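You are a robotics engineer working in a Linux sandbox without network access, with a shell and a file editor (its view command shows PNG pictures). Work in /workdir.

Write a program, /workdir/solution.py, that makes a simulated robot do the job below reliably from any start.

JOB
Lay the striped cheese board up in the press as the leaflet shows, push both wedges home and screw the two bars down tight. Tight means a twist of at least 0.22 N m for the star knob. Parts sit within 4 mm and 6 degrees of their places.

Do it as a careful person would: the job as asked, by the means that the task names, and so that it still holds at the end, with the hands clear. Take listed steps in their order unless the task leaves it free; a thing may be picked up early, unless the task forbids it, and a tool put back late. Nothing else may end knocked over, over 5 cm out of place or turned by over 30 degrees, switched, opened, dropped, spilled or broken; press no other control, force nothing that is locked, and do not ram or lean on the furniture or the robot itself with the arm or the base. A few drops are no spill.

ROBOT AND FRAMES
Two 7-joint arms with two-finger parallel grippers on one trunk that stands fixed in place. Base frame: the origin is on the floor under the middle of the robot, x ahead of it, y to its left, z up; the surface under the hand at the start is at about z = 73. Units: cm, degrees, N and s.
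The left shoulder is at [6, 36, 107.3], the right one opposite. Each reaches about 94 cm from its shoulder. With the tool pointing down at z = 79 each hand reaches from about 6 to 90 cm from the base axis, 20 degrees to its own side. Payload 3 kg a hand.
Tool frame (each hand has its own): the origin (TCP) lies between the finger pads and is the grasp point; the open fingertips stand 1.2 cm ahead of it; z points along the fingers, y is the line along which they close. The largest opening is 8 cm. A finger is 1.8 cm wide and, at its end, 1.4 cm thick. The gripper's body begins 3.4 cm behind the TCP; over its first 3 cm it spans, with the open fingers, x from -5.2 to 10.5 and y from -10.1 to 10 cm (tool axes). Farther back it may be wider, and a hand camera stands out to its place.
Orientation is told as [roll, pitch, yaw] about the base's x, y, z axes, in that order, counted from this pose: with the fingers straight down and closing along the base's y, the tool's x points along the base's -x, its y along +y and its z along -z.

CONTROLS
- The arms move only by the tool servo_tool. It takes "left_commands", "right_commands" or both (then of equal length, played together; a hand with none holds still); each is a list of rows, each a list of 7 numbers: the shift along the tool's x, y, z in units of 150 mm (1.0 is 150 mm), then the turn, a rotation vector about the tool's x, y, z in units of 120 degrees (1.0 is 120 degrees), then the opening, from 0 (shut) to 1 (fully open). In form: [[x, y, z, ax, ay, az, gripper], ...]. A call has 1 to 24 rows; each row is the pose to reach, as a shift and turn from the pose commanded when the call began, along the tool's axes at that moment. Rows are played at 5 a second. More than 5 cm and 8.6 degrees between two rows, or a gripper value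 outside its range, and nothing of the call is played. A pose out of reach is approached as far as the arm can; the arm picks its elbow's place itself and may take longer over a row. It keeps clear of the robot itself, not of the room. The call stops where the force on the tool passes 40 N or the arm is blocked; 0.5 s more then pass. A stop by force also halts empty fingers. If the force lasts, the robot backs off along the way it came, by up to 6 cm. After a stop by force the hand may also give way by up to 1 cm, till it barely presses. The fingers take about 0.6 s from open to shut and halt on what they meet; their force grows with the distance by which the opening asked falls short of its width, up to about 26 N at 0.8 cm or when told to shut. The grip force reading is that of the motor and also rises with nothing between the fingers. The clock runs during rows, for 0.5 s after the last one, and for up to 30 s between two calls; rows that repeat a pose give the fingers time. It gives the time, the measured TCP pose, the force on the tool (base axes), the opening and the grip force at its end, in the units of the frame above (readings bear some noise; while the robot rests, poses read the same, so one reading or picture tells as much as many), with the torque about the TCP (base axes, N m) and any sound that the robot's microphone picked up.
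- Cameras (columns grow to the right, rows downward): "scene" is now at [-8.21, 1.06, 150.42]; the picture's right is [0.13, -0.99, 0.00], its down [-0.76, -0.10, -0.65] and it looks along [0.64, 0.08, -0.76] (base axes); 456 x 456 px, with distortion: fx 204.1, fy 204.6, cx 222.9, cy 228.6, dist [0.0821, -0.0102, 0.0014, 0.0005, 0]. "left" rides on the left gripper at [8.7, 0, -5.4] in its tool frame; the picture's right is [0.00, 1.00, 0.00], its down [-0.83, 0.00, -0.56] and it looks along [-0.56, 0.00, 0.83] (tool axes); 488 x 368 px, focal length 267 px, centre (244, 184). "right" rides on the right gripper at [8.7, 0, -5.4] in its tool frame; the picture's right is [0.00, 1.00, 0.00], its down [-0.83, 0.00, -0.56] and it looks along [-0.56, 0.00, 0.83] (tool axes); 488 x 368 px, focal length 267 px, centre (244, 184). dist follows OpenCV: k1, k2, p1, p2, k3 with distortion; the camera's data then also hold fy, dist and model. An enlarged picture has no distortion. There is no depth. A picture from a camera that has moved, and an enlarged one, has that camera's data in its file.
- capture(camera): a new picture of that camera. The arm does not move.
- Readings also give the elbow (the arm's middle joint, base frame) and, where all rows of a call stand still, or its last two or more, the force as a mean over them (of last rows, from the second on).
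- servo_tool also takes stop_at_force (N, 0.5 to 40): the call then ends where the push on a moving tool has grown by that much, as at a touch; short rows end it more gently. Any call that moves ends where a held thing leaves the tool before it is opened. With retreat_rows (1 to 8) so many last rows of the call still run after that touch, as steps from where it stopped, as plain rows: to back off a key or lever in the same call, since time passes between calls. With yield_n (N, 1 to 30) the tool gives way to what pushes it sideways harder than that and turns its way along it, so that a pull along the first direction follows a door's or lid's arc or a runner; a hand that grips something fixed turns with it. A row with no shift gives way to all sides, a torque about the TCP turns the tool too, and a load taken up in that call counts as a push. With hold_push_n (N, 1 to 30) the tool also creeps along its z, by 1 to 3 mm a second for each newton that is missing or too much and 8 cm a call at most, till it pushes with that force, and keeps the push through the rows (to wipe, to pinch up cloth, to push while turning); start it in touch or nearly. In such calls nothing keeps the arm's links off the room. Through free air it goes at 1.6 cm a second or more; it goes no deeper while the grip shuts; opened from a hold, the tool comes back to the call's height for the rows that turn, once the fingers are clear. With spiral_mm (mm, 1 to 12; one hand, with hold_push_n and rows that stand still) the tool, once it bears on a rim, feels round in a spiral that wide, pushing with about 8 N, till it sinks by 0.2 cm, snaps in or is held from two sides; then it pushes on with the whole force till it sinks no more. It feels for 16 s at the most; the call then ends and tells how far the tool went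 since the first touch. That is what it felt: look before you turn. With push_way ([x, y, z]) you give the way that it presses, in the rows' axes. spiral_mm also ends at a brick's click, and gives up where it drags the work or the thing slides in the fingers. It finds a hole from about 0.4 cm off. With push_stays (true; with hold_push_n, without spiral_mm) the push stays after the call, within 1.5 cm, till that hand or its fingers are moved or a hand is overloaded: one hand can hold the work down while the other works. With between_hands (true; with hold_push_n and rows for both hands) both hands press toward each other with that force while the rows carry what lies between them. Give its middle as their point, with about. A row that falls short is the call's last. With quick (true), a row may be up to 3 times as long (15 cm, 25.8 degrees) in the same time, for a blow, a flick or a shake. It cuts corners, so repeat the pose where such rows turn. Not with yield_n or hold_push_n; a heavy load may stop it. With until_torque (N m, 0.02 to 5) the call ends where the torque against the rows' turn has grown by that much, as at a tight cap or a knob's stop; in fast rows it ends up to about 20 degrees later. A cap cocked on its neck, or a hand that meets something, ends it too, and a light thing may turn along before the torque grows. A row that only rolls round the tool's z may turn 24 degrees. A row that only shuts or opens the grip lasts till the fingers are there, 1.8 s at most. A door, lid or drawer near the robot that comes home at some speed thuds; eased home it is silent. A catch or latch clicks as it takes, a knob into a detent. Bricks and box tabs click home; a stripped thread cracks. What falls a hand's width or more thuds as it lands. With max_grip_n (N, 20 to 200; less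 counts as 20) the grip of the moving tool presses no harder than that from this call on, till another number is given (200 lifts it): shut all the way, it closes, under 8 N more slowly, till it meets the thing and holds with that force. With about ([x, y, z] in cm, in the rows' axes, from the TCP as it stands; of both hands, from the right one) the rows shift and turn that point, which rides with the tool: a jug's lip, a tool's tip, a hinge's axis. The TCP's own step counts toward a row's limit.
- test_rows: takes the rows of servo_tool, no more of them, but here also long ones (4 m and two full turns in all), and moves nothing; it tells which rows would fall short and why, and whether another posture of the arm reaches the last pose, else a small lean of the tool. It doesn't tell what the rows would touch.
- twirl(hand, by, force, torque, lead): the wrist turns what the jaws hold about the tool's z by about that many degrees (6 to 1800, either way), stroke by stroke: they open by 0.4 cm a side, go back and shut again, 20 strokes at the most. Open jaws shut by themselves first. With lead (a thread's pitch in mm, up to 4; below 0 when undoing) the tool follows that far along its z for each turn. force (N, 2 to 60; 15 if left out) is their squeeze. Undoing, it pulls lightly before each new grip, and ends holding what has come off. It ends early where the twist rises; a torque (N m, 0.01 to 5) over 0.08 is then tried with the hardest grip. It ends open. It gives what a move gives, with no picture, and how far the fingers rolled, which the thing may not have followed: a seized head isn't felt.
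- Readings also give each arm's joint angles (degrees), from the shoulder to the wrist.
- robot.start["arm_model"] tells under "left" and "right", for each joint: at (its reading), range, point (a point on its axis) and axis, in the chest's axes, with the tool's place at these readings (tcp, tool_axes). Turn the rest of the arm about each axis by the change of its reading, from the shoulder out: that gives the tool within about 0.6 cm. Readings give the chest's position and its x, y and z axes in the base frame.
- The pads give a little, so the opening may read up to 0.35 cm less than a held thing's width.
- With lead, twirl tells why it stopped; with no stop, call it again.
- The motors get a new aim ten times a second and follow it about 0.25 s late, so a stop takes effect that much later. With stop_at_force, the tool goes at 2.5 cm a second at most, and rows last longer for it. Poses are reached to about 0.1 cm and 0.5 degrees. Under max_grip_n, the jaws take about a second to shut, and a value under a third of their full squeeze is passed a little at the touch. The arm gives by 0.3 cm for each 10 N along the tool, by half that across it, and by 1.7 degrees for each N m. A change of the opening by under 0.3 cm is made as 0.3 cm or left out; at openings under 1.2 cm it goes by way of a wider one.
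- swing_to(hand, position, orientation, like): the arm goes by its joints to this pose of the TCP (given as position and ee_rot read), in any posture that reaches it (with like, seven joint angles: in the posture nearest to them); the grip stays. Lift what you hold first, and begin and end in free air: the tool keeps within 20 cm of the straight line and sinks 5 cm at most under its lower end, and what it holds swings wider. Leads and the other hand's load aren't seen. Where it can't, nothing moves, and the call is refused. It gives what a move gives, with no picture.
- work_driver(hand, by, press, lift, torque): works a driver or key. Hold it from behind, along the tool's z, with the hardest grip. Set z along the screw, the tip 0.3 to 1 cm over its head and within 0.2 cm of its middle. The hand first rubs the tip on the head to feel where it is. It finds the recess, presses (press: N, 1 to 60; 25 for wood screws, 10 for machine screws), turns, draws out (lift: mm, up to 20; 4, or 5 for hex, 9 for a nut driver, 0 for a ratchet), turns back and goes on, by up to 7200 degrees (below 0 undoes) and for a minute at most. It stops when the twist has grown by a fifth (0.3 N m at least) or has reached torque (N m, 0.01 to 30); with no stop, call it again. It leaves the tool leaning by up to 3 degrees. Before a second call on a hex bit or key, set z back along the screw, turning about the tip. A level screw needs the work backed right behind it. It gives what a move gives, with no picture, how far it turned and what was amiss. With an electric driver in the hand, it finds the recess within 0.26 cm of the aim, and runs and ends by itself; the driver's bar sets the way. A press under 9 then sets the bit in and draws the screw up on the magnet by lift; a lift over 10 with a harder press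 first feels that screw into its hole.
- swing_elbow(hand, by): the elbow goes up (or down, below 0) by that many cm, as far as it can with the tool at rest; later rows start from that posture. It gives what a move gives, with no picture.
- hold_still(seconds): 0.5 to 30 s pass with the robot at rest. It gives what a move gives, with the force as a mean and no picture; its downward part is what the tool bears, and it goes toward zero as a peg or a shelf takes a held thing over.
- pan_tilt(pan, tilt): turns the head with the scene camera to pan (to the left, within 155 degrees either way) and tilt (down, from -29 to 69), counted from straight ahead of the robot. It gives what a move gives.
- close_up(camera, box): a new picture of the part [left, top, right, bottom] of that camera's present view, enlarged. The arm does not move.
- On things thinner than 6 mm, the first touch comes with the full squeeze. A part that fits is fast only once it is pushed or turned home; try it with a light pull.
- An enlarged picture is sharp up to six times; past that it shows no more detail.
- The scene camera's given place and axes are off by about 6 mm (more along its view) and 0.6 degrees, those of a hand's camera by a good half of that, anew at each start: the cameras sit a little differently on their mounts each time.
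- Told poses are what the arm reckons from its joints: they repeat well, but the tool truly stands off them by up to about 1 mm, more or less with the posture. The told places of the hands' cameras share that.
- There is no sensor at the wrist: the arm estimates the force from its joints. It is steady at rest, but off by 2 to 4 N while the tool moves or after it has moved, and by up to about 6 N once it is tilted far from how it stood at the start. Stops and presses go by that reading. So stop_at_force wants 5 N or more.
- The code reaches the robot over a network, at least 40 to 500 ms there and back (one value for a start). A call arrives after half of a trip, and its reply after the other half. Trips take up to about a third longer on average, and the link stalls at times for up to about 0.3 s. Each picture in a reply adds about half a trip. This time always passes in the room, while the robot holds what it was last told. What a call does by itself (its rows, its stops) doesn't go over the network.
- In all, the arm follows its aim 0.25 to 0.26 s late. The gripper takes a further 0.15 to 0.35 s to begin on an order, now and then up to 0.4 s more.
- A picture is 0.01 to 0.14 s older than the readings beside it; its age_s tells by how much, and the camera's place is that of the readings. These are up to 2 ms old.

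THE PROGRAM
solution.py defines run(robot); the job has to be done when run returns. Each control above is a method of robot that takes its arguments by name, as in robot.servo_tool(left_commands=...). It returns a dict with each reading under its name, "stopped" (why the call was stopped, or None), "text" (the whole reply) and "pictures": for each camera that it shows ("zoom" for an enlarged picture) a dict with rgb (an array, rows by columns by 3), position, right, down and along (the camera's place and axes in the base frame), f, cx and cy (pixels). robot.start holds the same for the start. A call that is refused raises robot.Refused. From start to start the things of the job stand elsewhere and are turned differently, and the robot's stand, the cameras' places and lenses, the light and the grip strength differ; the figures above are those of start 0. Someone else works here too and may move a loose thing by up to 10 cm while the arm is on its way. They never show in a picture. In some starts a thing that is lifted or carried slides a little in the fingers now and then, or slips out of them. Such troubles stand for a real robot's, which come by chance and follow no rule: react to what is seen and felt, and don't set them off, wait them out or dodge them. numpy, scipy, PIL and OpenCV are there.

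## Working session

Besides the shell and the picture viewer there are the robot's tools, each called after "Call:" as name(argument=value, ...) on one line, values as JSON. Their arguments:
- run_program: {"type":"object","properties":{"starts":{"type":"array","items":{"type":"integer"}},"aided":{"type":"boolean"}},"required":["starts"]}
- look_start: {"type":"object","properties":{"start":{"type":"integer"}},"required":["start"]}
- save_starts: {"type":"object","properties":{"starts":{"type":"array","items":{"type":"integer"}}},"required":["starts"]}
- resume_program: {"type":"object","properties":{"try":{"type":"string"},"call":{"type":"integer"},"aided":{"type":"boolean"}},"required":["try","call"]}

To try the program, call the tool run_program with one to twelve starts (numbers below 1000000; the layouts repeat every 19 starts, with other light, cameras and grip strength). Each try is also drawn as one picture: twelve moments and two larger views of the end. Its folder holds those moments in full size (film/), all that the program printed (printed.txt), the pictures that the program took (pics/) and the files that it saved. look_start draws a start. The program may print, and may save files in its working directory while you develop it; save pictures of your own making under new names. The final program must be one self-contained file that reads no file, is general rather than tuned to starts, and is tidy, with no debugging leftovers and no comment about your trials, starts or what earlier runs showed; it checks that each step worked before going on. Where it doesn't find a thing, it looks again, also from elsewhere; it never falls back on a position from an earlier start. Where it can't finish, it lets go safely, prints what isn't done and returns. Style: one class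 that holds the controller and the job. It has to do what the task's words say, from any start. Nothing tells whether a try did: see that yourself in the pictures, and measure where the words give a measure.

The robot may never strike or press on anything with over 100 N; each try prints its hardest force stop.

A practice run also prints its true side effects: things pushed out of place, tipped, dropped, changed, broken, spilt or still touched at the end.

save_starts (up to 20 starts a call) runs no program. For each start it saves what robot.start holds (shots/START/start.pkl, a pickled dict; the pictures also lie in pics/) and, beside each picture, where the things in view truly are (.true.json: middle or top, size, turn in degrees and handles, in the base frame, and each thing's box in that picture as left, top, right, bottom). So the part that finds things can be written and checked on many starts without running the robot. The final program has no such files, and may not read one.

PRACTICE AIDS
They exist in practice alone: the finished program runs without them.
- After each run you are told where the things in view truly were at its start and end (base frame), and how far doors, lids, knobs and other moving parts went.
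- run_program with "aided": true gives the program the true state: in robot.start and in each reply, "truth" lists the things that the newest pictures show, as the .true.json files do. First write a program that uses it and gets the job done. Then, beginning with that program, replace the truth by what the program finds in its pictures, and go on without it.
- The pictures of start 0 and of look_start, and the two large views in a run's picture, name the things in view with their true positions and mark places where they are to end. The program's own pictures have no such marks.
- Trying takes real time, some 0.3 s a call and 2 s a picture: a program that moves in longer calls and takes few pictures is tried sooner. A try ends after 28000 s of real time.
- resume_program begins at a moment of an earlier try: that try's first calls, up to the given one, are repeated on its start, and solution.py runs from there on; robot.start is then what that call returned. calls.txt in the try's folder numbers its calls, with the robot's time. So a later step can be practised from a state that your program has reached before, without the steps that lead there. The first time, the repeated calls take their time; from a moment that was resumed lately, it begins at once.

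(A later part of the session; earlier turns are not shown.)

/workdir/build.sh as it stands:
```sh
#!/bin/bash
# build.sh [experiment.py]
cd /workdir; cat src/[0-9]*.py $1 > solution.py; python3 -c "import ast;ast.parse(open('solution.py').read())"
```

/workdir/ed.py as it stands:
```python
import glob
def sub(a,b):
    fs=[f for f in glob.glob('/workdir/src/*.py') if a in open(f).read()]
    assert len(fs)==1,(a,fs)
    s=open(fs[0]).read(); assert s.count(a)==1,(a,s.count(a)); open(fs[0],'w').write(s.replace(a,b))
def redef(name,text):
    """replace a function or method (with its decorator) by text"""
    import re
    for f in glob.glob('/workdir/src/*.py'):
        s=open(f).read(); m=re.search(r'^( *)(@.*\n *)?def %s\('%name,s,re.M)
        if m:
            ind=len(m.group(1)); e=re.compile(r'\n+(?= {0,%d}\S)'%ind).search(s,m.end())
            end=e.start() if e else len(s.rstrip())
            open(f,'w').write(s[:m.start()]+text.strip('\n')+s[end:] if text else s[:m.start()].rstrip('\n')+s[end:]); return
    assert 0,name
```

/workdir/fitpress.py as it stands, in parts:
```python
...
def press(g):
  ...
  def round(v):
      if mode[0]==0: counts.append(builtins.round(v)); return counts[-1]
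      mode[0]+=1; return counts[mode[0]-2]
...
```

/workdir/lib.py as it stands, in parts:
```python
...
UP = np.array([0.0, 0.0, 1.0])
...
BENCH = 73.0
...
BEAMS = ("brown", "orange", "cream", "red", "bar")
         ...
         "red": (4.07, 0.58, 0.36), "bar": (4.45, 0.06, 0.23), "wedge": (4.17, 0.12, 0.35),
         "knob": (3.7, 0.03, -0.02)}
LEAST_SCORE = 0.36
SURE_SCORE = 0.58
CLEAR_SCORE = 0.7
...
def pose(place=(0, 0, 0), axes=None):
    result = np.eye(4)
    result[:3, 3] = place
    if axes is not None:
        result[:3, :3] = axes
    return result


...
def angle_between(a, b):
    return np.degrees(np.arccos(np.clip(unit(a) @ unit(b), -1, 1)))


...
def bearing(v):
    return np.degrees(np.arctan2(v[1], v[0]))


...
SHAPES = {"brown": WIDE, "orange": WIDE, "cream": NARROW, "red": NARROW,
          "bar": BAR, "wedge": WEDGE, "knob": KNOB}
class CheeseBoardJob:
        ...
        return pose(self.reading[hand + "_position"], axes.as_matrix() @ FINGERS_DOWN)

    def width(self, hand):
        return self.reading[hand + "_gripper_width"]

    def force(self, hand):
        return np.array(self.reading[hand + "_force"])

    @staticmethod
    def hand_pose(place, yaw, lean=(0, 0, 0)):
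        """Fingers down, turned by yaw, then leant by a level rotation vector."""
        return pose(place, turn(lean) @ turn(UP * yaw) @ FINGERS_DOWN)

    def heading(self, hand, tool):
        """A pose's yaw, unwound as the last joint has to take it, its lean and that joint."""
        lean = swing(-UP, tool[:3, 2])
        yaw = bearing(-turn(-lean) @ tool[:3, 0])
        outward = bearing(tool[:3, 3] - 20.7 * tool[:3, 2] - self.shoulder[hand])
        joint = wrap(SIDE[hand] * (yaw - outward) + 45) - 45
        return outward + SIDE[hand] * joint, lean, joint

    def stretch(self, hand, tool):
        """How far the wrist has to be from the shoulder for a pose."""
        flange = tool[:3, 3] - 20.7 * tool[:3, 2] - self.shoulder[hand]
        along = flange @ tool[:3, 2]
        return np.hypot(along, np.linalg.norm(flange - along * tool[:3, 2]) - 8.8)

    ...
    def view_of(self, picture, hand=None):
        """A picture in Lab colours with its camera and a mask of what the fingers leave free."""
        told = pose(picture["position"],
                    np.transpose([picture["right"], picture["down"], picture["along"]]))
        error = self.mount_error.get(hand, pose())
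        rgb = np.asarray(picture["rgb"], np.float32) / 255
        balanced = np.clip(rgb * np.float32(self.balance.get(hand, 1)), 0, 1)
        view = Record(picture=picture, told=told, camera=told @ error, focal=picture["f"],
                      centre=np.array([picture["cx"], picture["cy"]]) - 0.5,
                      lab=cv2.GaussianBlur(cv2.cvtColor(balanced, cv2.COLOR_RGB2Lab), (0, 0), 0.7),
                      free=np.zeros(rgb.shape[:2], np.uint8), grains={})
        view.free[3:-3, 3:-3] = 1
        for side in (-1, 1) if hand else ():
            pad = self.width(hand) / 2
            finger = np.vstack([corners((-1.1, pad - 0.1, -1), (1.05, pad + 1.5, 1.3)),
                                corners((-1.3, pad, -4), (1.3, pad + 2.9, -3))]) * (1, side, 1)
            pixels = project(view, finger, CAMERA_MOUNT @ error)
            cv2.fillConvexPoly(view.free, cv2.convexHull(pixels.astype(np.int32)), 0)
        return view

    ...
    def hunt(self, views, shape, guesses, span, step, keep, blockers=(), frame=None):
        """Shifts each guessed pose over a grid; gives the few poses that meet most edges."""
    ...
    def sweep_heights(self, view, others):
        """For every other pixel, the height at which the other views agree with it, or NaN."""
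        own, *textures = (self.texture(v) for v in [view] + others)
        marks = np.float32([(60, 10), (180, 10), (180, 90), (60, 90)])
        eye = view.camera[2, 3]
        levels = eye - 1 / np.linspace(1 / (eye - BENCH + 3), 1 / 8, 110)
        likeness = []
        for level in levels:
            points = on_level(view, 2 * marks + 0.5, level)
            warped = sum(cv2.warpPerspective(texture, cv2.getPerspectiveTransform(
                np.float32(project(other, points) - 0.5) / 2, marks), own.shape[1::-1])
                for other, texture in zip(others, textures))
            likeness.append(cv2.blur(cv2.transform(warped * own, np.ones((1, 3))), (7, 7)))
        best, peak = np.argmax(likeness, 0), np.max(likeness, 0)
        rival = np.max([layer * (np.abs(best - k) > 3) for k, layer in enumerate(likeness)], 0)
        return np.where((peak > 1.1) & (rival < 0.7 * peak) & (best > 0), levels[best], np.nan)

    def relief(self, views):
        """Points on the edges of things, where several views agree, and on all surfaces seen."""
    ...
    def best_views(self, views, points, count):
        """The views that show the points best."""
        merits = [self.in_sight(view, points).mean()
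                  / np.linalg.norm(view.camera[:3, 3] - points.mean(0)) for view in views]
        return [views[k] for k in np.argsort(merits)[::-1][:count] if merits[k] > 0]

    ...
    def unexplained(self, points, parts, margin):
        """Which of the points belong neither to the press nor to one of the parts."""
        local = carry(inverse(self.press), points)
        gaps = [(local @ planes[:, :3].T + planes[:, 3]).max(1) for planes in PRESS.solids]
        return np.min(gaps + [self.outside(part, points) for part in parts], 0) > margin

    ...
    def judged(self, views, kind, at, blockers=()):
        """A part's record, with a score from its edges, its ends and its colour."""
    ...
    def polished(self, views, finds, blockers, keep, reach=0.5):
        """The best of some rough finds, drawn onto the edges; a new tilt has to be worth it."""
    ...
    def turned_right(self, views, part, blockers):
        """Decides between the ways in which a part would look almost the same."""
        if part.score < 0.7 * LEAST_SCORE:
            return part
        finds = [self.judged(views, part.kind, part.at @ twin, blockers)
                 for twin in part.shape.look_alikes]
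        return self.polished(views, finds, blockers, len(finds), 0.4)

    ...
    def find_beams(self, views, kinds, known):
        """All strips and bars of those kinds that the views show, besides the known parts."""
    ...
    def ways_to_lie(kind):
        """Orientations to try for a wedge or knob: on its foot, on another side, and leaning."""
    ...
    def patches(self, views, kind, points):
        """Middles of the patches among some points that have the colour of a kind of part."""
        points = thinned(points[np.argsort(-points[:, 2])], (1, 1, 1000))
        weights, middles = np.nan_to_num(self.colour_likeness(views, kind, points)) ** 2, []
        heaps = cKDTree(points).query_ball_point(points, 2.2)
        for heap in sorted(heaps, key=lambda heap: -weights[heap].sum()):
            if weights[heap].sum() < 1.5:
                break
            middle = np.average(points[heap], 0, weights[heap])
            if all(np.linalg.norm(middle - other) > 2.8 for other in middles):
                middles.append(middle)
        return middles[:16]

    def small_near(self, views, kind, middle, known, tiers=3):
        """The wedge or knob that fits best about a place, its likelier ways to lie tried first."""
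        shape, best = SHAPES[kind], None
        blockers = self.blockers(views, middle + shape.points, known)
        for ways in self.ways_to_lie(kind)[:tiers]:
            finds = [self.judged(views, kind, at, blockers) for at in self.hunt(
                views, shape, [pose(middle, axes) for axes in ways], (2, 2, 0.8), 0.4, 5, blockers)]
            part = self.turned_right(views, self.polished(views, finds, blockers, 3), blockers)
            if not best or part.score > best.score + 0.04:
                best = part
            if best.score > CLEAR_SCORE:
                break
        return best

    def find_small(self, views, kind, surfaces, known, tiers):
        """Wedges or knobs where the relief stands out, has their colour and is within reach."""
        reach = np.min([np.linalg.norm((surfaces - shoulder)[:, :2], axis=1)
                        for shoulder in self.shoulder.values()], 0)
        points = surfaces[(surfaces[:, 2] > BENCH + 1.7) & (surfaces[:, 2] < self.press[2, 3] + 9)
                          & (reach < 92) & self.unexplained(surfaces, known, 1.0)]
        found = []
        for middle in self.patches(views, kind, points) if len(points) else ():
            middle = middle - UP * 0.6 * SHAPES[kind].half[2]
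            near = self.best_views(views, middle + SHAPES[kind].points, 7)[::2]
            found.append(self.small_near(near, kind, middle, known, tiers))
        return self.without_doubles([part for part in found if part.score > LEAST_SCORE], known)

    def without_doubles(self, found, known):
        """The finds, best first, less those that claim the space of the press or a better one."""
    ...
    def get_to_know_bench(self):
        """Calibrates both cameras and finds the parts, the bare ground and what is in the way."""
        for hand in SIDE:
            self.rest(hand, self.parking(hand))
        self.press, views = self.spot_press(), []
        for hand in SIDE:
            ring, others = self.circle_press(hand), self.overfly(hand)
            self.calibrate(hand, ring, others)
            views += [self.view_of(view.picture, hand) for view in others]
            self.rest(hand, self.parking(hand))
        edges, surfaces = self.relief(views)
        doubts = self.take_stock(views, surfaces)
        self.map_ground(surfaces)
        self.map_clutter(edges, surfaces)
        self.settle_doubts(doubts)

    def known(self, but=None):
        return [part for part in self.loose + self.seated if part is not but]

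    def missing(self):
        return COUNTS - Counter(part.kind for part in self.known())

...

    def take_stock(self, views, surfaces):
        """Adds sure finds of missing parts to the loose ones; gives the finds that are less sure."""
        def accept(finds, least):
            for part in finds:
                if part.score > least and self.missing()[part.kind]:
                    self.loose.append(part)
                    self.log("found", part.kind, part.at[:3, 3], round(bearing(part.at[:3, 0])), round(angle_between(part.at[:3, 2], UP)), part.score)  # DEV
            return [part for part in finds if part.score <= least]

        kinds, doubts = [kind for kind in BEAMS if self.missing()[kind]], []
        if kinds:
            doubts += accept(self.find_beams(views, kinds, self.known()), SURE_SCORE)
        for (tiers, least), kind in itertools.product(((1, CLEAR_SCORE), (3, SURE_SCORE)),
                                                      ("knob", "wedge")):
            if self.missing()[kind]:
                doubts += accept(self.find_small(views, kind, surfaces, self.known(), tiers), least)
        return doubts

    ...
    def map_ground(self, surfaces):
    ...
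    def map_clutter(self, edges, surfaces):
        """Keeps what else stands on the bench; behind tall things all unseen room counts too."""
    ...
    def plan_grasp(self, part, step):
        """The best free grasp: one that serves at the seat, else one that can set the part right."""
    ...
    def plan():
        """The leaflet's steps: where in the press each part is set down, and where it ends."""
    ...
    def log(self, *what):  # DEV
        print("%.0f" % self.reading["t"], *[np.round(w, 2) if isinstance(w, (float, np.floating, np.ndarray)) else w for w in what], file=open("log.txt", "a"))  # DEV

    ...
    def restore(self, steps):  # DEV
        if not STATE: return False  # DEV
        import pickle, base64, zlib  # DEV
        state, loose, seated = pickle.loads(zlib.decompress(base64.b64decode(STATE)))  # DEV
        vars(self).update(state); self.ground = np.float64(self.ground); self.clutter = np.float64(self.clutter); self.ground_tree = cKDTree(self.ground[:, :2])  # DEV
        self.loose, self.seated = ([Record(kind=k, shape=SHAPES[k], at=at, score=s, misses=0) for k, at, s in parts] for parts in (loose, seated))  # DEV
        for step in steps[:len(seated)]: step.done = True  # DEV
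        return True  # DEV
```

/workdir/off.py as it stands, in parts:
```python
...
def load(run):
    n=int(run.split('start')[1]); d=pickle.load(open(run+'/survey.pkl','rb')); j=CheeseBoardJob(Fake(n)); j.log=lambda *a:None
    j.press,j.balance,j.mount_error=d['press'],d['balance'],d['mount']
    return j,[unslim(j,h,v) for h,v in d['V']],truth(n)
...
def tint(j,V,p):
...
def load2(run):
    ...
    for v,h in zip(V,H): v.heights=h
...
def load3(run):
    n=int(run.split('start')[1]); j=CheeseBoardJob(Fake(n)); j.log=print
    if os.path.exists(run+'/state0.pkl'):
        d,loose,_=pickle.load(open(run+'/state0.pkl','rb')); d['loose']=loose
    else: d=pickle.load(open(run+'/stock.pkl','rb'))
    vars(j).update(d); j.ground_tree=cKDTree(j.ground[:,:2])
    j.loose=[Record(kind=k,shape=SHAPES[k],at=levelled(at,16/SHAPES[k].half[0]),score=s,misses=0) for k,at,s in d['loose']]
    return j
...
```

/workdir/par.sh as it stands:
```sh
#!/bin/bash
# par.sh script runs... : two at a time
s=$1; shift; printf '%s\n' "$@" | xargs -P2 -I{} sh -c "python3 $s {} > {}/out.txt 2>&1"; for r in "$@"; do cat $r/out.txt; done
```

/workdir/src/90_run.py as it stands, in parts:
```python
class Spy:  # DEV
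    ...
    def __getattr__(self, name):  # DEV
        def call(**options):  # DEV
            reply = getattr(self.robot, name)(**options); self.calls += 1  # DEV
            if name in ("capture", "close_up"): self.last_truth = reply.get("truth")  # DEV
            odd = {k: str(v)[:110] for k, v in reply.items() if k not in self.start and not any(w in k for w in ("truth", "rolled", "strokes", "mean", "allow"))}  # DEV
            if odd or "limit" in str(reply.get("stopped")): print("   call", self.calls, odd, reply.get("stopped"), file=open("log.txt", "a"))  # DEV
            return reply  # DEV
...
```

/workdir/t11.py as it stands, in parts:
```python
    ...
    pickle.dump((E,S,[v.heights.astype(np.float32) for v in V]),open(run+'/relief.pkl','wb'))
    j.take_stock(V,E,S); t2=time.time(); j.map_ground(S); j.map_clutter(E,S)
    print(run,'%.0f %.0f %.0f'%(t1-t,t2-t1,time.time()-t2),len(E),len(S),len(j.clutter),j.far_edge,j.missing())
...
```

```bash
cd /workdir && sed -i 's/j.take_stock(V,E,S)/D=j.take_stock(V,S); print([(p.kind,p.at[:3,3].round(1),round(p.score,2)) for p in j.without_doubles([p for p in D if j.missing()[p.kind]],j.known())]); j.loose+=[p for p in j.without_doubles([p for p in D if j.missing()[p.kind]],j.known()) if p.score>.5]/' t11.py && ./par.sh t11.py runs/014* | sed 's/array//g; s/np.float64//g' | cut -c1-330; ./build.sh
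```

```text
[]
runs/014_start19 22 131 0 23406 22416 2306 102.30733578294165 Counter()
  EXTRA wedge [ 83.93 -39.71  76.04] [-0.73 -0.66 -0.18] 0.58 e=0.41
  MISSED wedge [84.3, -39.8, 76.2] 28
   brown 0.63 [3.96 0.12 0.12] orange 0.76 [4.19 0.24 0.44] cream 0.68 [ 4.59 -0.01  0.1 ] red 0.78 [4.14 0.53 0.33] bar 0.76 [4.49 0.05 0.2 ] wedge 0.83 [4.25 0.11 0.32]
[(([ 59.3, -35.8,  75.4]), (0.69)), (([92.4, 40.9, 75.2]), (0.66)), (([84.2, 32.2, 75.3]), (0.65)), (([87.5, 50.2, 75.4]), (0.63))]
[('brown', ([67.5, 24.9, 75.4]), (0.58)), ('knob', ([83.3, 33. , 75.5]), (0.53)), ('knob', ([82.9, 39.3, 75.5]), (0.49)), ('knob', ([89.7, 40.2, 75.5]), (0.46))]
runs/014_start21 23 126 0 22508 21714 2391 101.43497480797731 Counter({'knob': 2})
  TILT bar [ 53.22 -33.73  75.38] [-1.   -0.   -0.08] 0
   brown 0.58 [3.9  0.12 0.14] orange 0.69 [4.24 0.22 0.4 ] cream 0.65 [ 4.52 -0.    0.12] red 0.66 [4.07 0.56 0.36] bar 0.72 [4.46 0.05 0.23] wedge 0.81 [4.22 0.12 0.37]
[(([ 69.1, -46.6,  75.5]), (0.74)), (([83.3, 33. , 75.5]), (0.53))]
[]
runs/014_start28 16 85 0 24213 23271 2596 101.65520000630659 Counter()
  TILT cream [46.42 36.   74.22] [-0.19 -0.02  0.98] 0
   brown 0.62 [4.   0.13 0.17] orange 0.75 [4.28 0.25 0.46] cream 0.63 [ 4.63 -0.01  0.11] red 0.76 [4.17 0.55 0.37] bar 0.66 [4.48 0.06 0.24] wedge 0.74 [4.25 0.13 0.36]
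[(([93.1, 42.5, 75.4]), (0.74)), (([94.1, 36.3, 75.4]), (0.72)), (([83.3, 49.2, 75.5]), (0.7)), (([ 77.8, -35.9,  75.1]), (0.69))]
[]
runs/014_start32 18 62 0 22607 22405 2217 102.21698311513254 Counter()
  TILT cream [46.14 18.43 73.65] [-0.99 -0.   -0.12] 90
   brown 0.70 [3.98 0.15 0.17] orange 0.82 [4.27 0.27 0.47] cream 0.76 [ 4.59 -0.    0.12] red 0.79 [4.13 0.56 0.38] bar 0.69 [4.61 0.02 0.21] wedge 0.82 [4.22 0.12 0.36]
[(([89.5, 23.6, 75.3]), (0.83)), (([92.5, 30.6, 75.3]), (0.83)), (([88.3, 39.6, 75.4]), (0.78)), (([ 53.5, -35.5,  75.4]), (0.73))]
[]
runs/014_start33 19 67 0 21643 21372 2206 102.24845334857692 Counter({'knob': 1})
   brown 0.64 [3.8  0.12 0.15] orange 0.72 [4.13 0.27 0.45] cream 0.63 [ 4.5  -0.    0.13] red 0.74 [3.92 0.62 0.41] bar 0.80 [4.42 0.06 0.24] wedge 0.74 [4.11 0.13 0.36]
[(([84.2, 32.3, 75.4]), (0.7)), (([88.5, 38.7, 75.3]), (0.7)), (([91. , 47.6, 75.4]), (0.61))]
[]
runs/014_start34 23 123 0 24793 22794 2288 102.11774175582826 Counter()
  TILT bar [44.19  0.58 74.36] [-0.98 -0.09 -0.15] 90
   brown 0.61 [3.93 0.14 0.19] orange 0.75 [4.15 0.25 0.48] cream 0.65 [ 4.57 -0.01  0.1 ] red 0.74 [4.1  0.55 0.39] bar 0.75 [4.51 0.04 0.22] wedge 0.66 [4.19 0.13 0.39]
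[(([93.9, 32.8, 75.3]), (0.75)), (([89. , 39.9, 75.3]), (0.73)), (([ 69.1, -42.1,  75.4]), (0.6)), (([89.7, 25.8, 75.3]), (0.6))]
```

```bash
cd /workdir && cat > t26.py <<'E'
from off import *
for run in sorted(glob.glob('runs/014*')):
    j,V,T,E,S=load2(run); d=pickle.load(open(run+'/stock.pkl','rb')); P=[Record(kind=k,shape=SHAPES[k],at=a,score=s) for k,a,s in d['loose']]
    B=[p for p in P if p.kind in BEAMS]
    print(run,[tint(j,V,p).round(2).tolist() for p in P if p.kind=='knob'])
    reach=np.min([np.linalg.norm((S-s)[:,:2],axis=1) for s in j.shoulder.values()],0)
    pts=S[(S[:,2]>74.7)&(S[:,2]<86)&(reach<92)&j.unexplained(S,B,1)]
    print('  ',' '.join(str(m.round().astype(int)) for m in j.patches(V,'knob',pts)))
    if '33' in run: print(pts[np.linalg.norm(pts-(43.9,-22.3,75),axis=1)<2.5].round(1).tolist())
E
python3 t26.py
```

```text
runs/014_start19 [[3.94, 0.02, -0.06], [3.43, 0.01, -0.08], [3.41, 0.0, -0.08], [3.34, 0.01, -0.07]]
   [93 42 76] [84 33 76] [87 50 76] [96 40 76] [ 59 -36  76] [90 40 76] [95 44 76] [87 47 75] [83 29 77] [56 35 76] [87 31 76] [89 43 75] [82 34 76] [56 40 76] [50 34 77] [56 46 76]
runs/014_start21 [[3.78, 0.02, -0.04], [3.49, 0.01, -0.16]]
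   [ 69 -46  76] [84 36 76] [86 38 76] [90 36 75] [94 36 75] [85 33 77] [65 28 76] [94 39 75] [82 38 76] [62 29 76] [89 39 77] [67 21 76] [71 28 76] [81 34 76] [62 22 76] [78 26 75]
runs/014_start28 [[3.57, 0.01, -0.09], [3.53, 0.01, -0.08], [3.38, 0.01, -0.1], [3.86, 0.02, -0.02]]
   [94 36 77] [92 43 77] [ 78 -36  76] [84 49 76] [94 39 76] [97 35 76] [96 42 76] [95 28 75] [73 30 76] [90 48 75] [94 45 76] [50 42 76] [90 45 75] [81 48 76] [ 69 -45  85] [59 45 76]
runs/014_start32 [[3.63, 0.03, -0.02], [3.5, 0.01, -0.06], [3.43, 0.01, -0.06], [3.79, 0.03, -0.0]]
   [89 24 76] [93 30 76] [89 40 76] [ 54 -36  76] [90 31 76] [95 34 75] [87 37 76] [87 22 76] [ 68 -54  85] [92 28 76] [ 85 -70  78] [91 22 76] [95 28 76] [62 29 76] [73 30 76] [70 21 76]
runs/014_start33 [[3.43, 0.0, -0.12], [3.45, 0.0, -0.1], [3.37, 0.0, -0.12]]
   [85 33 76] [88 37 76] [94 48 76] [90 40 76] [90 46 76] [94 46 75] [83 30 76] [82 34 75] [87 31 76] [87 42 75] [89 49 75] [90 43 76] [85 44 75] [81 44 75] [78 32 75] [74 31 76]
[[42.3, -23.8, 75.6], [42.2, -22.7, 75.6], [42.8, -23.7, 75.6], [42.8, -22.8, 75.6], [43.7, -24.7, 75.6], [43.7, -23.8, 75.6], [44.5, -22.8, 75.6], [43.8, -20.6, 75.6], [44.1, -20.2, 75.6], [44.8, -23.7, 75.6], [44.8, -22.9, 75.6], [44.8, -22.0, 75.6], [44.7, -20.5, 75.6], [45.7, -23.6, 75.6], [45.7, -22.7, 75.6], [45.7, -21.9, 75.6], [45.7, -21.0, 75.6]]
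runs/014_start34 [[3.52, 0.01, -0.06], [3.29, 0.0, -0.1], [3.82, 0.03, 0.02], [3.52, 0.01, -0.03]]
   [94 34 76] [88 41 76] [ 69 -42  76] [89 27 76] [ 69 -49  85] [95 31 76] [92 31 76] [85 25 76] [89 44 75] [91 24 76] [85 40 75] [90 38 76] [91 42 76] [97 34 76] [88 24 76] [87 37 76]
```

```bash
cd /workdir && python3 - <<'E'
from ed import *
sub('"knob": (3.7, 0.03, -0.02)}','"knob": (3.6, 0.015, -0.055)}')
sub("middles[:16]","middles[:40]")
sub("if weights[heap].sum() < 1.5:","if weights[heap].sum() < 1:")
redef('small_near','''
    def small_near(self, views, kind, middle, known, tiers):
        """The wedge or knob that fits best about a place, its likelier ways to lie tried first."""
        shape, best = SHAPES[kind], None
        blockers = self.blockers(views, middle + shape.points, known)
        for ways in self.ways_to_lie(kind)[:tiers]:
            finds = [self.judged(views, kind, at, blockers) for at in self.hunt(
                views, shape, [pose(middle, axes) for axes in ways], (2, 2, 0.8), 0.4, 5, blockers)]
            part = self.turned_right(views, self.polished(views, finds, blockers, 2), blockers)
            if not best or part.score > best.score + 0.04:
                best = part
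            if best.score > CLEAR_SCORE:
                break
        return best
''')
redef('find_small','''
    def find_small(self, views, kind, surfaces, known):
        """Wedges or knobs where the relief stands out, has their colour and is within reach."""
        def about(middle, tiers):
            near = self.best_views(views, middle + SHAPES[kind].points, 7)[::2]
            return self.small_near(near, kind, middle, known, tiers)

        reach = np.min([np.linalg.norm((surfaces - shoulder)[:, :2], axis=1)
                        for shoulder in self.shoulder.values()], 0)
        points = surfaces[(surfaces[:, 2] > BENCH + 1.7) & (surfaces[:, 2] < self.press[2, 3] + 9)
                          & (reach < 92) & self.unexplained(surfaces, known, 1.0)]
        middles = [top - UP * 0.6 * SHAPES[kind].half[2]
                   for top in (self.patches(views, kind, points) if len(points) else ())]
        standing = [about(middle, 1) for middle in middles]
        found = self.without_doubles([part for part in standing if part.score > 0.64], known)
        order = [k for k in np.argsort([-part.score for part in standing])
                 if self.unexplained(middles[k][None], found, 1.5)[0]]
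        for k in order[:10]:
            if sum(part.score > 0.64 for part in found) < self.missing()[kind]:
                found = self.without_doubles(found + [about(middles[k], 3)], known)
        return [part for part in found if part.score > LEAST_SCORE]
''')
redef('take_stock','''
    def take_stock(self, views, surfaces):
        """Adds sure finds of missing parts to the loose ones; gives the finds that are less sure."""
        def accept(finds):
            for part in finds:
                if part.score > SURE_SCORE and self.missing()[part.kind]:
                    self.loose.append(part)
                    self.log("found", part.kind, part.at[:3, 3], round(bearing(part.at[:3, 0])), round(angle_between(part.at[:3, 2], UP)), part.score)  # DEV
            return [part for part in finds if part.score <= SURE_SCORE]

        kinds = [kind for kind in BEAMS if self.missing()[kind]]
        doubts = accept(self.find_beams(views, kinds, self.known())) if kinds else []
        for kind in ("knob", "wedge"):
            if self.missing()[kind]:
                doubts += accept(self.find_small(views, kind, surfaces, self.known()))
        return doubts
''')
E
./par.sh t11.py runs/014* | sed 's/array//g; s/np.float64//g' | grep -v "^   brown" | cut -c1-330; ./build.sh
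```

```text
[('wedge', ([ 84. , -39.7,  76. ]), (0.58)), ('wedge', ([ 83.5, -59. ,  75.4]), (0.37))]
runs/014_start19 25 114 0 23406 22416 2306 102.3074161672543 Counter()
  EXTRA wedge [ 83.97 -39.71  75.98] [-0.72 -0.67 -0.18] 0.58 e=0.41
  MISSED wedge [84.3, -39.8, 76.2] 28
[(([92.4, 40.9, 75.2]), (0.71)), (([84.2, 32.2, 75.3]), (0.69)), (([87.5, 50.2, 75.4]), (0.68)), (([ 59.3, -35.8,  75.4]), (0.65))]
[('brown', ([67.5, 24.9, 75.4]), (0.58)), ('knob', ([82.9, 39.3, 75.5]), (0.57)), ('knob', ([89.7, 40.3, 75.5]), (0.55)), ('knob', ([ 85.3, -71. ,  76. ]), (0.45))]
runs/014_start21 25 96 0 22508 21714 2325 101.437737340007 Counter()
  TILT bar [ 53.22 -33.73  75.38] [-1.   -0.   -0.08] 0
[(([ 69.1, -46.6,  75.5]), (0.7)), (([83.3, 33. , 75.5]), (0.61)), (([82.9, 39.3, 75.5]), (0.57)), (([89.7, 40.3, 75.5]), (0.55))]
[]
runs/014_start28 23 92 0 24213 23271 2593 101.65636369939402 Counter()
  TILT cream [46.42 36.   74.22] [-0.19 -0.02  0.98] 0
[(([93.1, 42.5, 75.4]), (0.79)), (([94.1, 36.3, 75.4]), (0.77)), (([83.3, 49.2, 75.4]), (0.73)), (([ 77.8, -35.9,  75.1]), (0.64))]
[]
runs/014_start32 24 71 0 22607 22405 2217 102.21668214577642 Counter()
  TILT cream [46.14 18.43 73.65] [-0.99 -0.   -0.12] 90
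[(([89.5, 23.6, 75.3]), (0.83)), (([92.5, 30.6, 75.4]), (0.82)), (([88.3, 39.6, 75.3]), (0.79)), (([ 53.5, -35.5,  75.4]), (0.66))]
[]
runs/014_start33 22 67 0 21643 21372 2197 102.25009491314465 Counter()
[(([ 43.9, -22.3,  74.3]), (0.79)), (([88.5, 38.7, 75.3]), (0.78)), (([84.2, 32.2, 75.4]), (0.76)), (([91. , 47.6, 75.4]), (0.73))]
[('knob', ([ 69.1, -42.1,  75.4]), (0.55)), ('knob', ([ 84.2, -64.7,  77.6]), (0.38))]
runs/014_start34 23 108 0 24793 22794 2288 102.11774175582826 Counter()
  TILT bar [44.19  0.58 74.36] [-0.98 -0.09 -0.15] 90
[(([93.9, 32.8, 75.3]), (0.79)), (([89. , 39.9, 75.3]), (0.78)), (([89.6, 25.8, 75.3]), (0.63)), (([ 69.1, -42.1,  75.4]), (0.55))]
```

Call:
run_program(starts=[1,6,10,11,12,17,18,3,4,8,9,16], aided=true)

```text
start 1: the simulator could not run this start; take another

start 6: the simulator could not run this start; take another

start 10: the simulator could not run this start; take another

start 11: the simulator could not run this start; take another

start 12: the simulator could not run this start; take another

start 17: the simulator could not run this start; take another

start 18: the program did not end by itself; ended at 130 s after 126 calls; force stops 0; side effects: none; picture: runs/020_start18/film.png
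truly, at the start (base frame, cm): brown hardwood strip middle [68.5, 18.8, 75.3], turned -91.0 degrees; cream hardwood strip middle [68.8, -25.6, 75.3], turned -89.0 degrees; red hardwood strip middle [69.1, 28.0, 75.3], turned -90.0 degrees; cream hardwood strip middle [68.5, 23.4, 75.3], turned -91.0 degrees; orange hardwood strip middle [43.3, 3.1, 74.8], turned 36.0 degrees; brown hardwood strip middle [69.1, -30.2, 75.3], turned -90.0 degrees; orange hardwood strip middle [68.5, 37.2, 75.3], turned -91.0 degrees; cream hardwood strip middle [68.8, -21.0, 75.3], turned -89.0 degrees; red hardwood strip middle [69.1, -34.8, 75.3], turned -90.0 degrees; cream hardwood strip middle [77.9, 44.3, 75.3], turned -87.0 degrees; brown hardwood strip middle [68.8, 32.6, 75.3], turned -89.0 degrees; oak wedge middle [93.9, -25.6, 76.5], turned -162.0 degrees; oak wedge middle [80.4, -41.8, 76.5], turned 58.0 degrees; clamping bar middle [45.0, 28.8, 75.1], turned -55.0 degrees; clamping bar middle [46.2, -22.6, 75.0], turned 76.0 degrees; star knob middle [93.1, 37.8, 75.3], turned 99.0 degrees
truly, at the end (base frame, cm): brown hardwood strip middle [68.5, 18.8, 75.3], turned -91.0 degrees; cream hardwood strip middle [68.8, -25.6, 75.3], turned -89.0 degrees; red hardwood strip middle [69.1, 28.0, 75.3], turned -90.0 degrees; cream hardwood strip middle [68.5, 23.4, 75.3], turned -91.0 degrees; orange hardwood strip middle [43.3, 3.1, 74.8], turned 36.0 degrees; brown hardwood strip middle [69.1, -30.2, 75.3], turned -90.0 degrees; orange hardwood strip middle [68.5, 37.2, 75.3], turned -91.0 degrees; cream hardwood strip middle [68.8, -21.0, 75.3], turned -89.0 degrees; red hardwood strip middle [69.1, -34.8, 75.3], turned -90.0 degrees; cream hardwood strip middle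 [77.9, 44.3, 75.3], turned -87.0 degrees; brown hardwood strip middle [68.8, 32.6, 75.3], turned -89.0 degrees; oak wedge middle [93.9, -25.6, 76.5], turned -162.0 degrees; oak wedge middle [80.4, -41.8, 76.5], turned 58.0 degrees; clamping bar middle [45.0, 28.8, 75.1], turned -55.0 degrees; clamping bar middle [46.2, -22.6, 75.0], turned 76.0 degrees; star knob middle [93.1, 37.8, 75.3], turned 99.0 degrees

start 3: the program crashed; ended at 339 s after 130 calls; force stops 0; side effects: none; picture: runs/020_start3/film.png
truly, at the start (base frame, cm): brown hardwood strip middle [68.5, 18.8, 75.3], turned -91.0 degrees; cream hardwood strip middle [44.2, -16.6, 74.1], turned -4.0 degrees; red hardwood strip middle [69.1, 28.0, 75.3], turned -90.0 degrees; cream hardwood strip middle [68.5, 23.4, 75.3], turned -91.0 degrees; orange hardwood strip middle [68.8, -16.4, 75.3], turned -89.0 degrees; brown hardwood strip middle [69.1, -30.2, 75.3], turned -90.0 degrees; orange hardwood strip middle [68.5, 37.2, 75.3], turned -91.0 degrees; cream hardwood strip middle [68.8, -21.0, 75.3], turned -89.0 degrees; red hardwood strip middle [69.1, -34.8, 75.3], turned -90.0 degrees; cream hardwood strip middle [68.5, 41.8, 75.3], turned -91.0 degrees; brown hardwood strip middle [68.8, 32.6, 75.3], turned -89.0 degrees; oak wedge middle [81.1, -25.3, 76.5], turned 112.0 degrees; oak wedge middle [84.0, -38.4, 76.5], turned -79.0 degrees; clamping bar middle [53.0, 31.2, 75.4], turned -90.0 degrees; clamping bar middle [53.0, -28.8, 75.4], turned -90.0 degrees; star knob middle [93.7, 40.3, 75.3], turned -53.0 degrees
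truly, at the end (base frame, cm): brown hardwood strip middle [68.5, 18.8, 75.3], turned -91.0 degrees; cream hardwood strip middle [44.2, -16.6, 74.1], turned -4.0 degrees; red hardwood strip middle [69.1, 28.0, 75.3], turned -90.0 degrees; cream hardwood strip middle [68.5, 23.4, 75.3], turned -91.0 degrees; orange hardwood strip middle [68.8, -16.4, 75.3], turned -89.0 degrees; brown hardwood strip middle [69.1, -30.2, 75.3], turned -90.0 degrees; orange hardwood strip middle [68.5, 37.2, 75.3], turned -91.0 degrees; cream hardwood strip middle [68.8, -21.0, 75.3], turned -89.0 degrees; red hardwood strip middle [69.1, -34.8, 75.3], turned -90.0 degrees; cream hardwood strip middle [68.5, 41.8, 75.3], turned -91.0 degrees; brown hardwood strip middle [68.8, 32.6, 75.3], turned -89.0 degrees; oak wedge middle [81.1, -25.3, 76.5], turned 112.0 degrees; oak wedge middle [84.0, -38.4, 76.5], turned -79.0 degrees; clamping bar middle [53.0, 31.2, 75.4], turned -90.0 degrees; clamping bar middle [53.0, -28.8, 75.4], turned -90.0 degrees; star knob middle [93.7, 40.3, 75.3], turned -53.0 degrees
Traceback (most recent call last):
  File "solution.py", line 1852, in run
    CheeseBoardJob(robot).run()
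    ~~~~~~~~~~~~~~~~~~~~~~~~~^^
  File "solution.py", line 1801, in run
    self.get_to_know_bench()
    ~~~~~~~~~~~~~~~~~~~~~~^^
  File "solution.py", line 1018, in get_to_know_bench
    self.settle_doubts(doubts)
    ~~~~~~~~~~~~~~~~~~^^^^^^^^
  File "solution.py", line 1049, in settle_doubts
    if (self.missing()[part.kind] and self.inspect(part) > 0.45
                                      ~~~~~~~~~~~~^^^^^^
  File "solution.py", line 1235, in inspect
    self.small_near(views, part.kind, found.at[:3, 3], self.known(part)))
    ~~~~~~~~~~~~~~~^^^^^^^^^^^^^^^^^^^^^^^^^^^^^^^^^^^^^^^^^^^^^^^^^^^^^
TypeError: CheeseBoardJob.small_near() missing 1 required positional argument: 'tiers'

start 4: the simulator could not run this start; take another

start 8: the simulator could not run this start; take another

start 9: the simulator could not run this start; take another

start 16: the simulator could not run this start; take another
```

```bash
cd /workdir; free -m; cat /sys/fs/cgroup/memory.max /sys/fs/cgroup/memory.peak /sys/fs/cgroup/memory.events 2>/dev/null; nproc; df -h /workdir /tmp | cat; du -sh runs; ls -d runs/020*; tail -3 runs/020_start18/printed.txt; tail -2 runs/020_start18/log.txt | cut -c1-200; ps aux --sort=-rss | head -8 | cut -c1-160; python3 - <<'E'
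import resource
from off import *
m=lambda s:print(s,resource.getrusage(0).ru_maxrss//1024,round(time.process_time()))
m('import'); j,V,T=load('runs/014_start32'); m('views'); E,S=j.relief(V); m('relief'); j.take_stock(V,S); m('stock')
E
```

```text
               total        used        free      shared  buff/cache   available
Mem:            3984         358        3655          13         189        3626
Swap:              0           0           0
2
Filesystem      Size  Used Avail Use% Mounted on
/dev/vda        252G  3.0G   79G   4% /
/dev/vda        252G  3.0G   79G   4% /
1.6G	runs
runs/020_start1
runs/020_start10
runs/020_start11
runs/020_start12
runs/020_start16
runs/020_start17
runs/020_start18
runs/020_start3
runs/020_start4
runs/020_start6
runs/020_start8
runs/020_start9
   call 125 {'taken': ''} None
123 calibrated right 20 [66.3   1.21 76.95] 0.0 [0.36 0.35 0.17] [-0.08  0.08  0.05] 0.79
USER       PID %CPU %MEM    VSZ   RSS TTY      STAT START   TIME COMMAND
root         1  0.4  0.3  67252 14672 ?        S<Ll 05:46   1:00 /process_api --firecracker-init --addr 0.0.0.0:2024 --max-ws-buffer-size 32768 --block-local-co
agent    26594  0.0  0.1   7112  4188 ?        R    09:27   0:00 ps aux --sort=-rss
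agent      450  0.0  0.0   6512  3760 ?        Ss   05:46   0:00 bash /dev/fd/3
agent    26580  0.0  0.0   6512  3752 ?        S    09:27   0:00 bash /dev/fd/3
agent    26581  0.0  0.0   6252  3460 ?        S    09:27   0:00 bash /dev/fd/3
agent    26596  0.0  0.0   7696  3376 ?        S    09:27   0:00 cut -c1-160
import 81 1
views 221 1
relief 293 25
stock 497 87
```

```bash
cd /workdir
python3 - <<'E'
from ed import *
sub("self.known(part)))\n            found = rival","self.known(part), 3))\n            found = rival")
redef('grain','''
    @staticmethod
    def grain(view, blur):
        """Edges of a view, strong and weak alike, as the cosine and sine of twice their angle."""
        if view.grain is None:
            right, down = (cv2.Sobel(view.lab, -1, *way, scale=0.125) for way in ((1, 0), (0, 1)))
            doubled = np.dstack([np.sum(right ** 2 - down ** 2, 2), np.sum(2 * right * down, 2)])
            strongest = cv2.dilate(np.linalg.norm(doubled, axis=2), np.ones((5, 5)))
            view.grain = np.int8(127 * doubled * (view.free / (strongest + 2.0 ** 2))[..., None])
        return cv2.GaussianBlur(view.grain * np.float32(np.hypot(blur, 0.8) / 0.8 / 127), (0, 0), blur)
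''')
sub("grains={})","grain=None)")
sub('"mean", "allow"))','"mean", "allow", "taken"))')
sub('''            views += [self.view_of(view.picture, hand) for view in others]
''','''            views += [self.view_of(view.picture, hand) for view in others]
            del ring, others
''')
sub("levels[best], np.nan)","np.float32(levels)[best], np.nan)")
E
python3 -m pyflakes lib.py 2>/dev/null; python3 - <<'E'
import resource,cProfile,pstats
from off import *
m=lambda s:print(s,resource.getrusage(0).ru_maxrss//1024,round(time.process_time()))
m('import'); j,V,T=load('runs/014_start32'); m('views'); E,S=j.relief(V); m('relief')
def f():
    j.take_stock(V,S); m('stock'); j.map_ground(S); j.map_clutter(E,S)
cProfile.run('f()','p.out'); pstats.Stats('p.out').sort_stats('tottime').print_stats(14)
def g():
    for st in j.plan()[::2]:
        for p in j.loose:
            if p.kind==st.kind: j.plan_grasp(p,st)
cProfile.run('g()','p.out'); pstats.Stats('p.out').sort_stats('cumtime').print_stats(18)
E
```

```text
import 81 0
views 221 1
relief 298 24
stock 298 129
Sun Jan  3 09:31:10 2027    p.out

         23310455 function calls (23310421 primitive calls) in 104.965 seconds

   Ordered by: internal time
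   List reduced from 297 to 14 due to restriction <14>

   ncalls  tottime  percall  cumtime  percall filename:lineno(function)
     1001   19.149    0.019   43.034    0.043 /workdir/lib.py:596(hunt)
  1338891   11.268    0.000   11.268    0.000 {method 'reduce' of 'numpy.ufunc' objects}
    66271    9.785    0.000   27.633    0.000 /workdir/lib.py:522(match_edges)
   274506    8.166    0.000    8.166    0.000 {remap}
   263095    7.613    0.000   10.892    0.000 /workdir/lib.py:196(hidden_by)
   436287    4.533    0.000    4.533    0.000 /workdir/lib.py:207(project)
   102491    3.743    0.000   21.254    0.000 /workdir/lib.py:512(visible_edges)
    32534    3.276    0.000    3.276    0.000 {built-in method numpy._core._multiarray_umath.c_einsum}
     3986    3.265    0.001    3.265    0.001 {GaussianBlur}
   634227    3.051    0.000    3.230    0.000 /workdir/lib.py:95(carry)
   142339    1.505    0.000    8.928    0.000 /workdir/lib.py:503(in_sight)
   223566    1.221    0.000    2.594    0.000 /workdir/lib.py:91(inverse)
   132065    1.095    0.000    1.095    0.000 {Rodrigues}


Sun Jan  3 09:31:25 2027    p.out

         4947422 function calls (4946804 primitive calls) in 14.468 seconds

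   Ordered by: cumulative time
   List reduced from 175 to 18 due to restriction <18>

   ncalls  tottime  percall  cumtime  percall filename:lineno(function)
        1    0.000    0.000   14.468   14.468 {built-in method builtins.exec}
        1    0.000    0.000   14.468   14.468 <string>:1(<module>)
        1    0.000    0.000   14.468   14.468 <stdin>:8(g)
       26    0.176    0.007   14.467    0.556 /workdir/lib.py:1280(plan_grasp)
     5789    2.729    0.000    9.744    0.002 /workdir/lib.py:1116(headroom)
    46460    1.933    0.000    2.930    0.000 /workdir/lib.py:249(room_below)
     5789    1.169    0.000    2.013    0.000 /workdir/lib.py:1077(ground_at)
    32952    0.024    0.000    2.001    0.000 /workdir/lib.py:1285(<genexpr>)
    16502    0.050    0.000    1.977    0.000 /workdir/lib.py:1273(<genexpr>)
    16476    0.322    0.000    1.927    0.000 /workdir/lib.py:1238(grasp_in)
    33011    0.187    0.000    1.792    0.000 /workdir/lib.py:1135(comfortable)
     4627    0.075    0.000    0.942    0.000 /workdir/lib.py:407(heading)
   334304    0.882    0.000    0.882    0.000 {method 'reduce' of 'numpy.ufunc' objects}
    46460    0.374    0.000    0.761    0.000 /workdir/lib.py:141(moved_planes)
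     4627    0.029    0.000    0.739    0.000 /workdir/lib.py:108(swing)
   105835    0.215    0.000    0.604    0.000 /workdir/lib.py:79(pose)
```

```bash
cd /workdir && ./build.sh && cat > lint.py <<'E'
import ast,builtins,sys
src=open('solution.py').read(); t=ast.parse(src)
cls=[n for n in t.body if isinstance(n,ast.ClassDef)][0]
M={f.name:f for f in cls.body if isinstance(f,ast.FunctionDef)}; F={f.name:f for f in t.body if isinstance(f,ast.FunctionDef)}
attrs={n.attr for n in ast.walk(cls) if isinstance(n,ast.Attribute) and isinstance(n.ctx,ast.Store)}
def chk(c,f,skip):
    a=[x.arg for x in f.args.args][skip:]
    if any(isinstance(x,ast.Starred) for x in c.args): return
    n=len(c.args)+sum(k.arg in a for k in c.keywords)
    if n<len(a)-len(f.args.defaults) or len(c.args)>len(a) and not f.args.vararg: print('ARGS',c.lineno,f.name)
used=set()
for c in ast.walk(t):
    if isinstance(c,ast.Attribute):
        used.add(c.attr)
        if isinstance(c.value,ast.Name) and c.value.id=='self' and c.attr not in M and c.attr not in attrs and c.lineno<cls.end_lineno: print('ATTR',c.lineno,c.attr)
    if isinstance(c,ast.Name) and isinstance(c.ctx,ast.Load): used.add(c.id)
    if isinstance(c,ast.Call):
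        if isinstance(c.func,ast.Attribute) and getattr(c.func.value,'id','')=='self' and c.func.attr in M: chk(c,M[c.func.attr],0 if M[c.func.attr].decorator_list else 1)
        if isinstance(c.func,ast.Name) and c.func.id in F: chk(c,F[c.func.id],0)
G={n.id for s in t.body if not isinstance(s,(ast.FunctionDef,ast.ClassDef)) for n in ast.walk(s) if isinstance(n,ast.Name) and isinstance(n.ctx,ast.Store)}|{(a.asname or a.name) for s in t.body if isinstance(s,(ast.Import,ast.ImportFrom)) for a in s.names}
for f in list(M.values())+list(F.values()):
    loc={n.id for n in ast.walk(f) if isinstance(n,ast.Name) and isinstance(n.ctx,ast.Store)}|{n.arg for n in ast.walk(f) if isinstance(n,ast.arg)}|{n.name for n in ast.walk(f) if isinstance(n,(ast.FunctionDef,ast.ExceptHandler))}|{a.name for n in ast.walk(f) if isinstance(n,ast.Import) for a in n.names}
    for n in ast.walk(f):
        if isinstance(n,ast.Name) and n.id not in loc|G|set(F)|set(dir(builtins))|{cls.name,'Spy'}: print('NAME',n.lineno,n.id)
    for n in (loc-{f.name})&set(F): print('SHADOW',f.name,n)
print('unused',[n for n in list(M)+list(F)+list(G) if n not in used])
print('long',[i+1 for i,l in enumerate(src.split('\n')) if len(l)>100 and 'DEV' not in l])
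E
python3 lint.py
```

```text
SHADOW solve_mount turned
unused ['__init__']
long [594, 756, 936, 1027, 1141, 1272, 1281]
```

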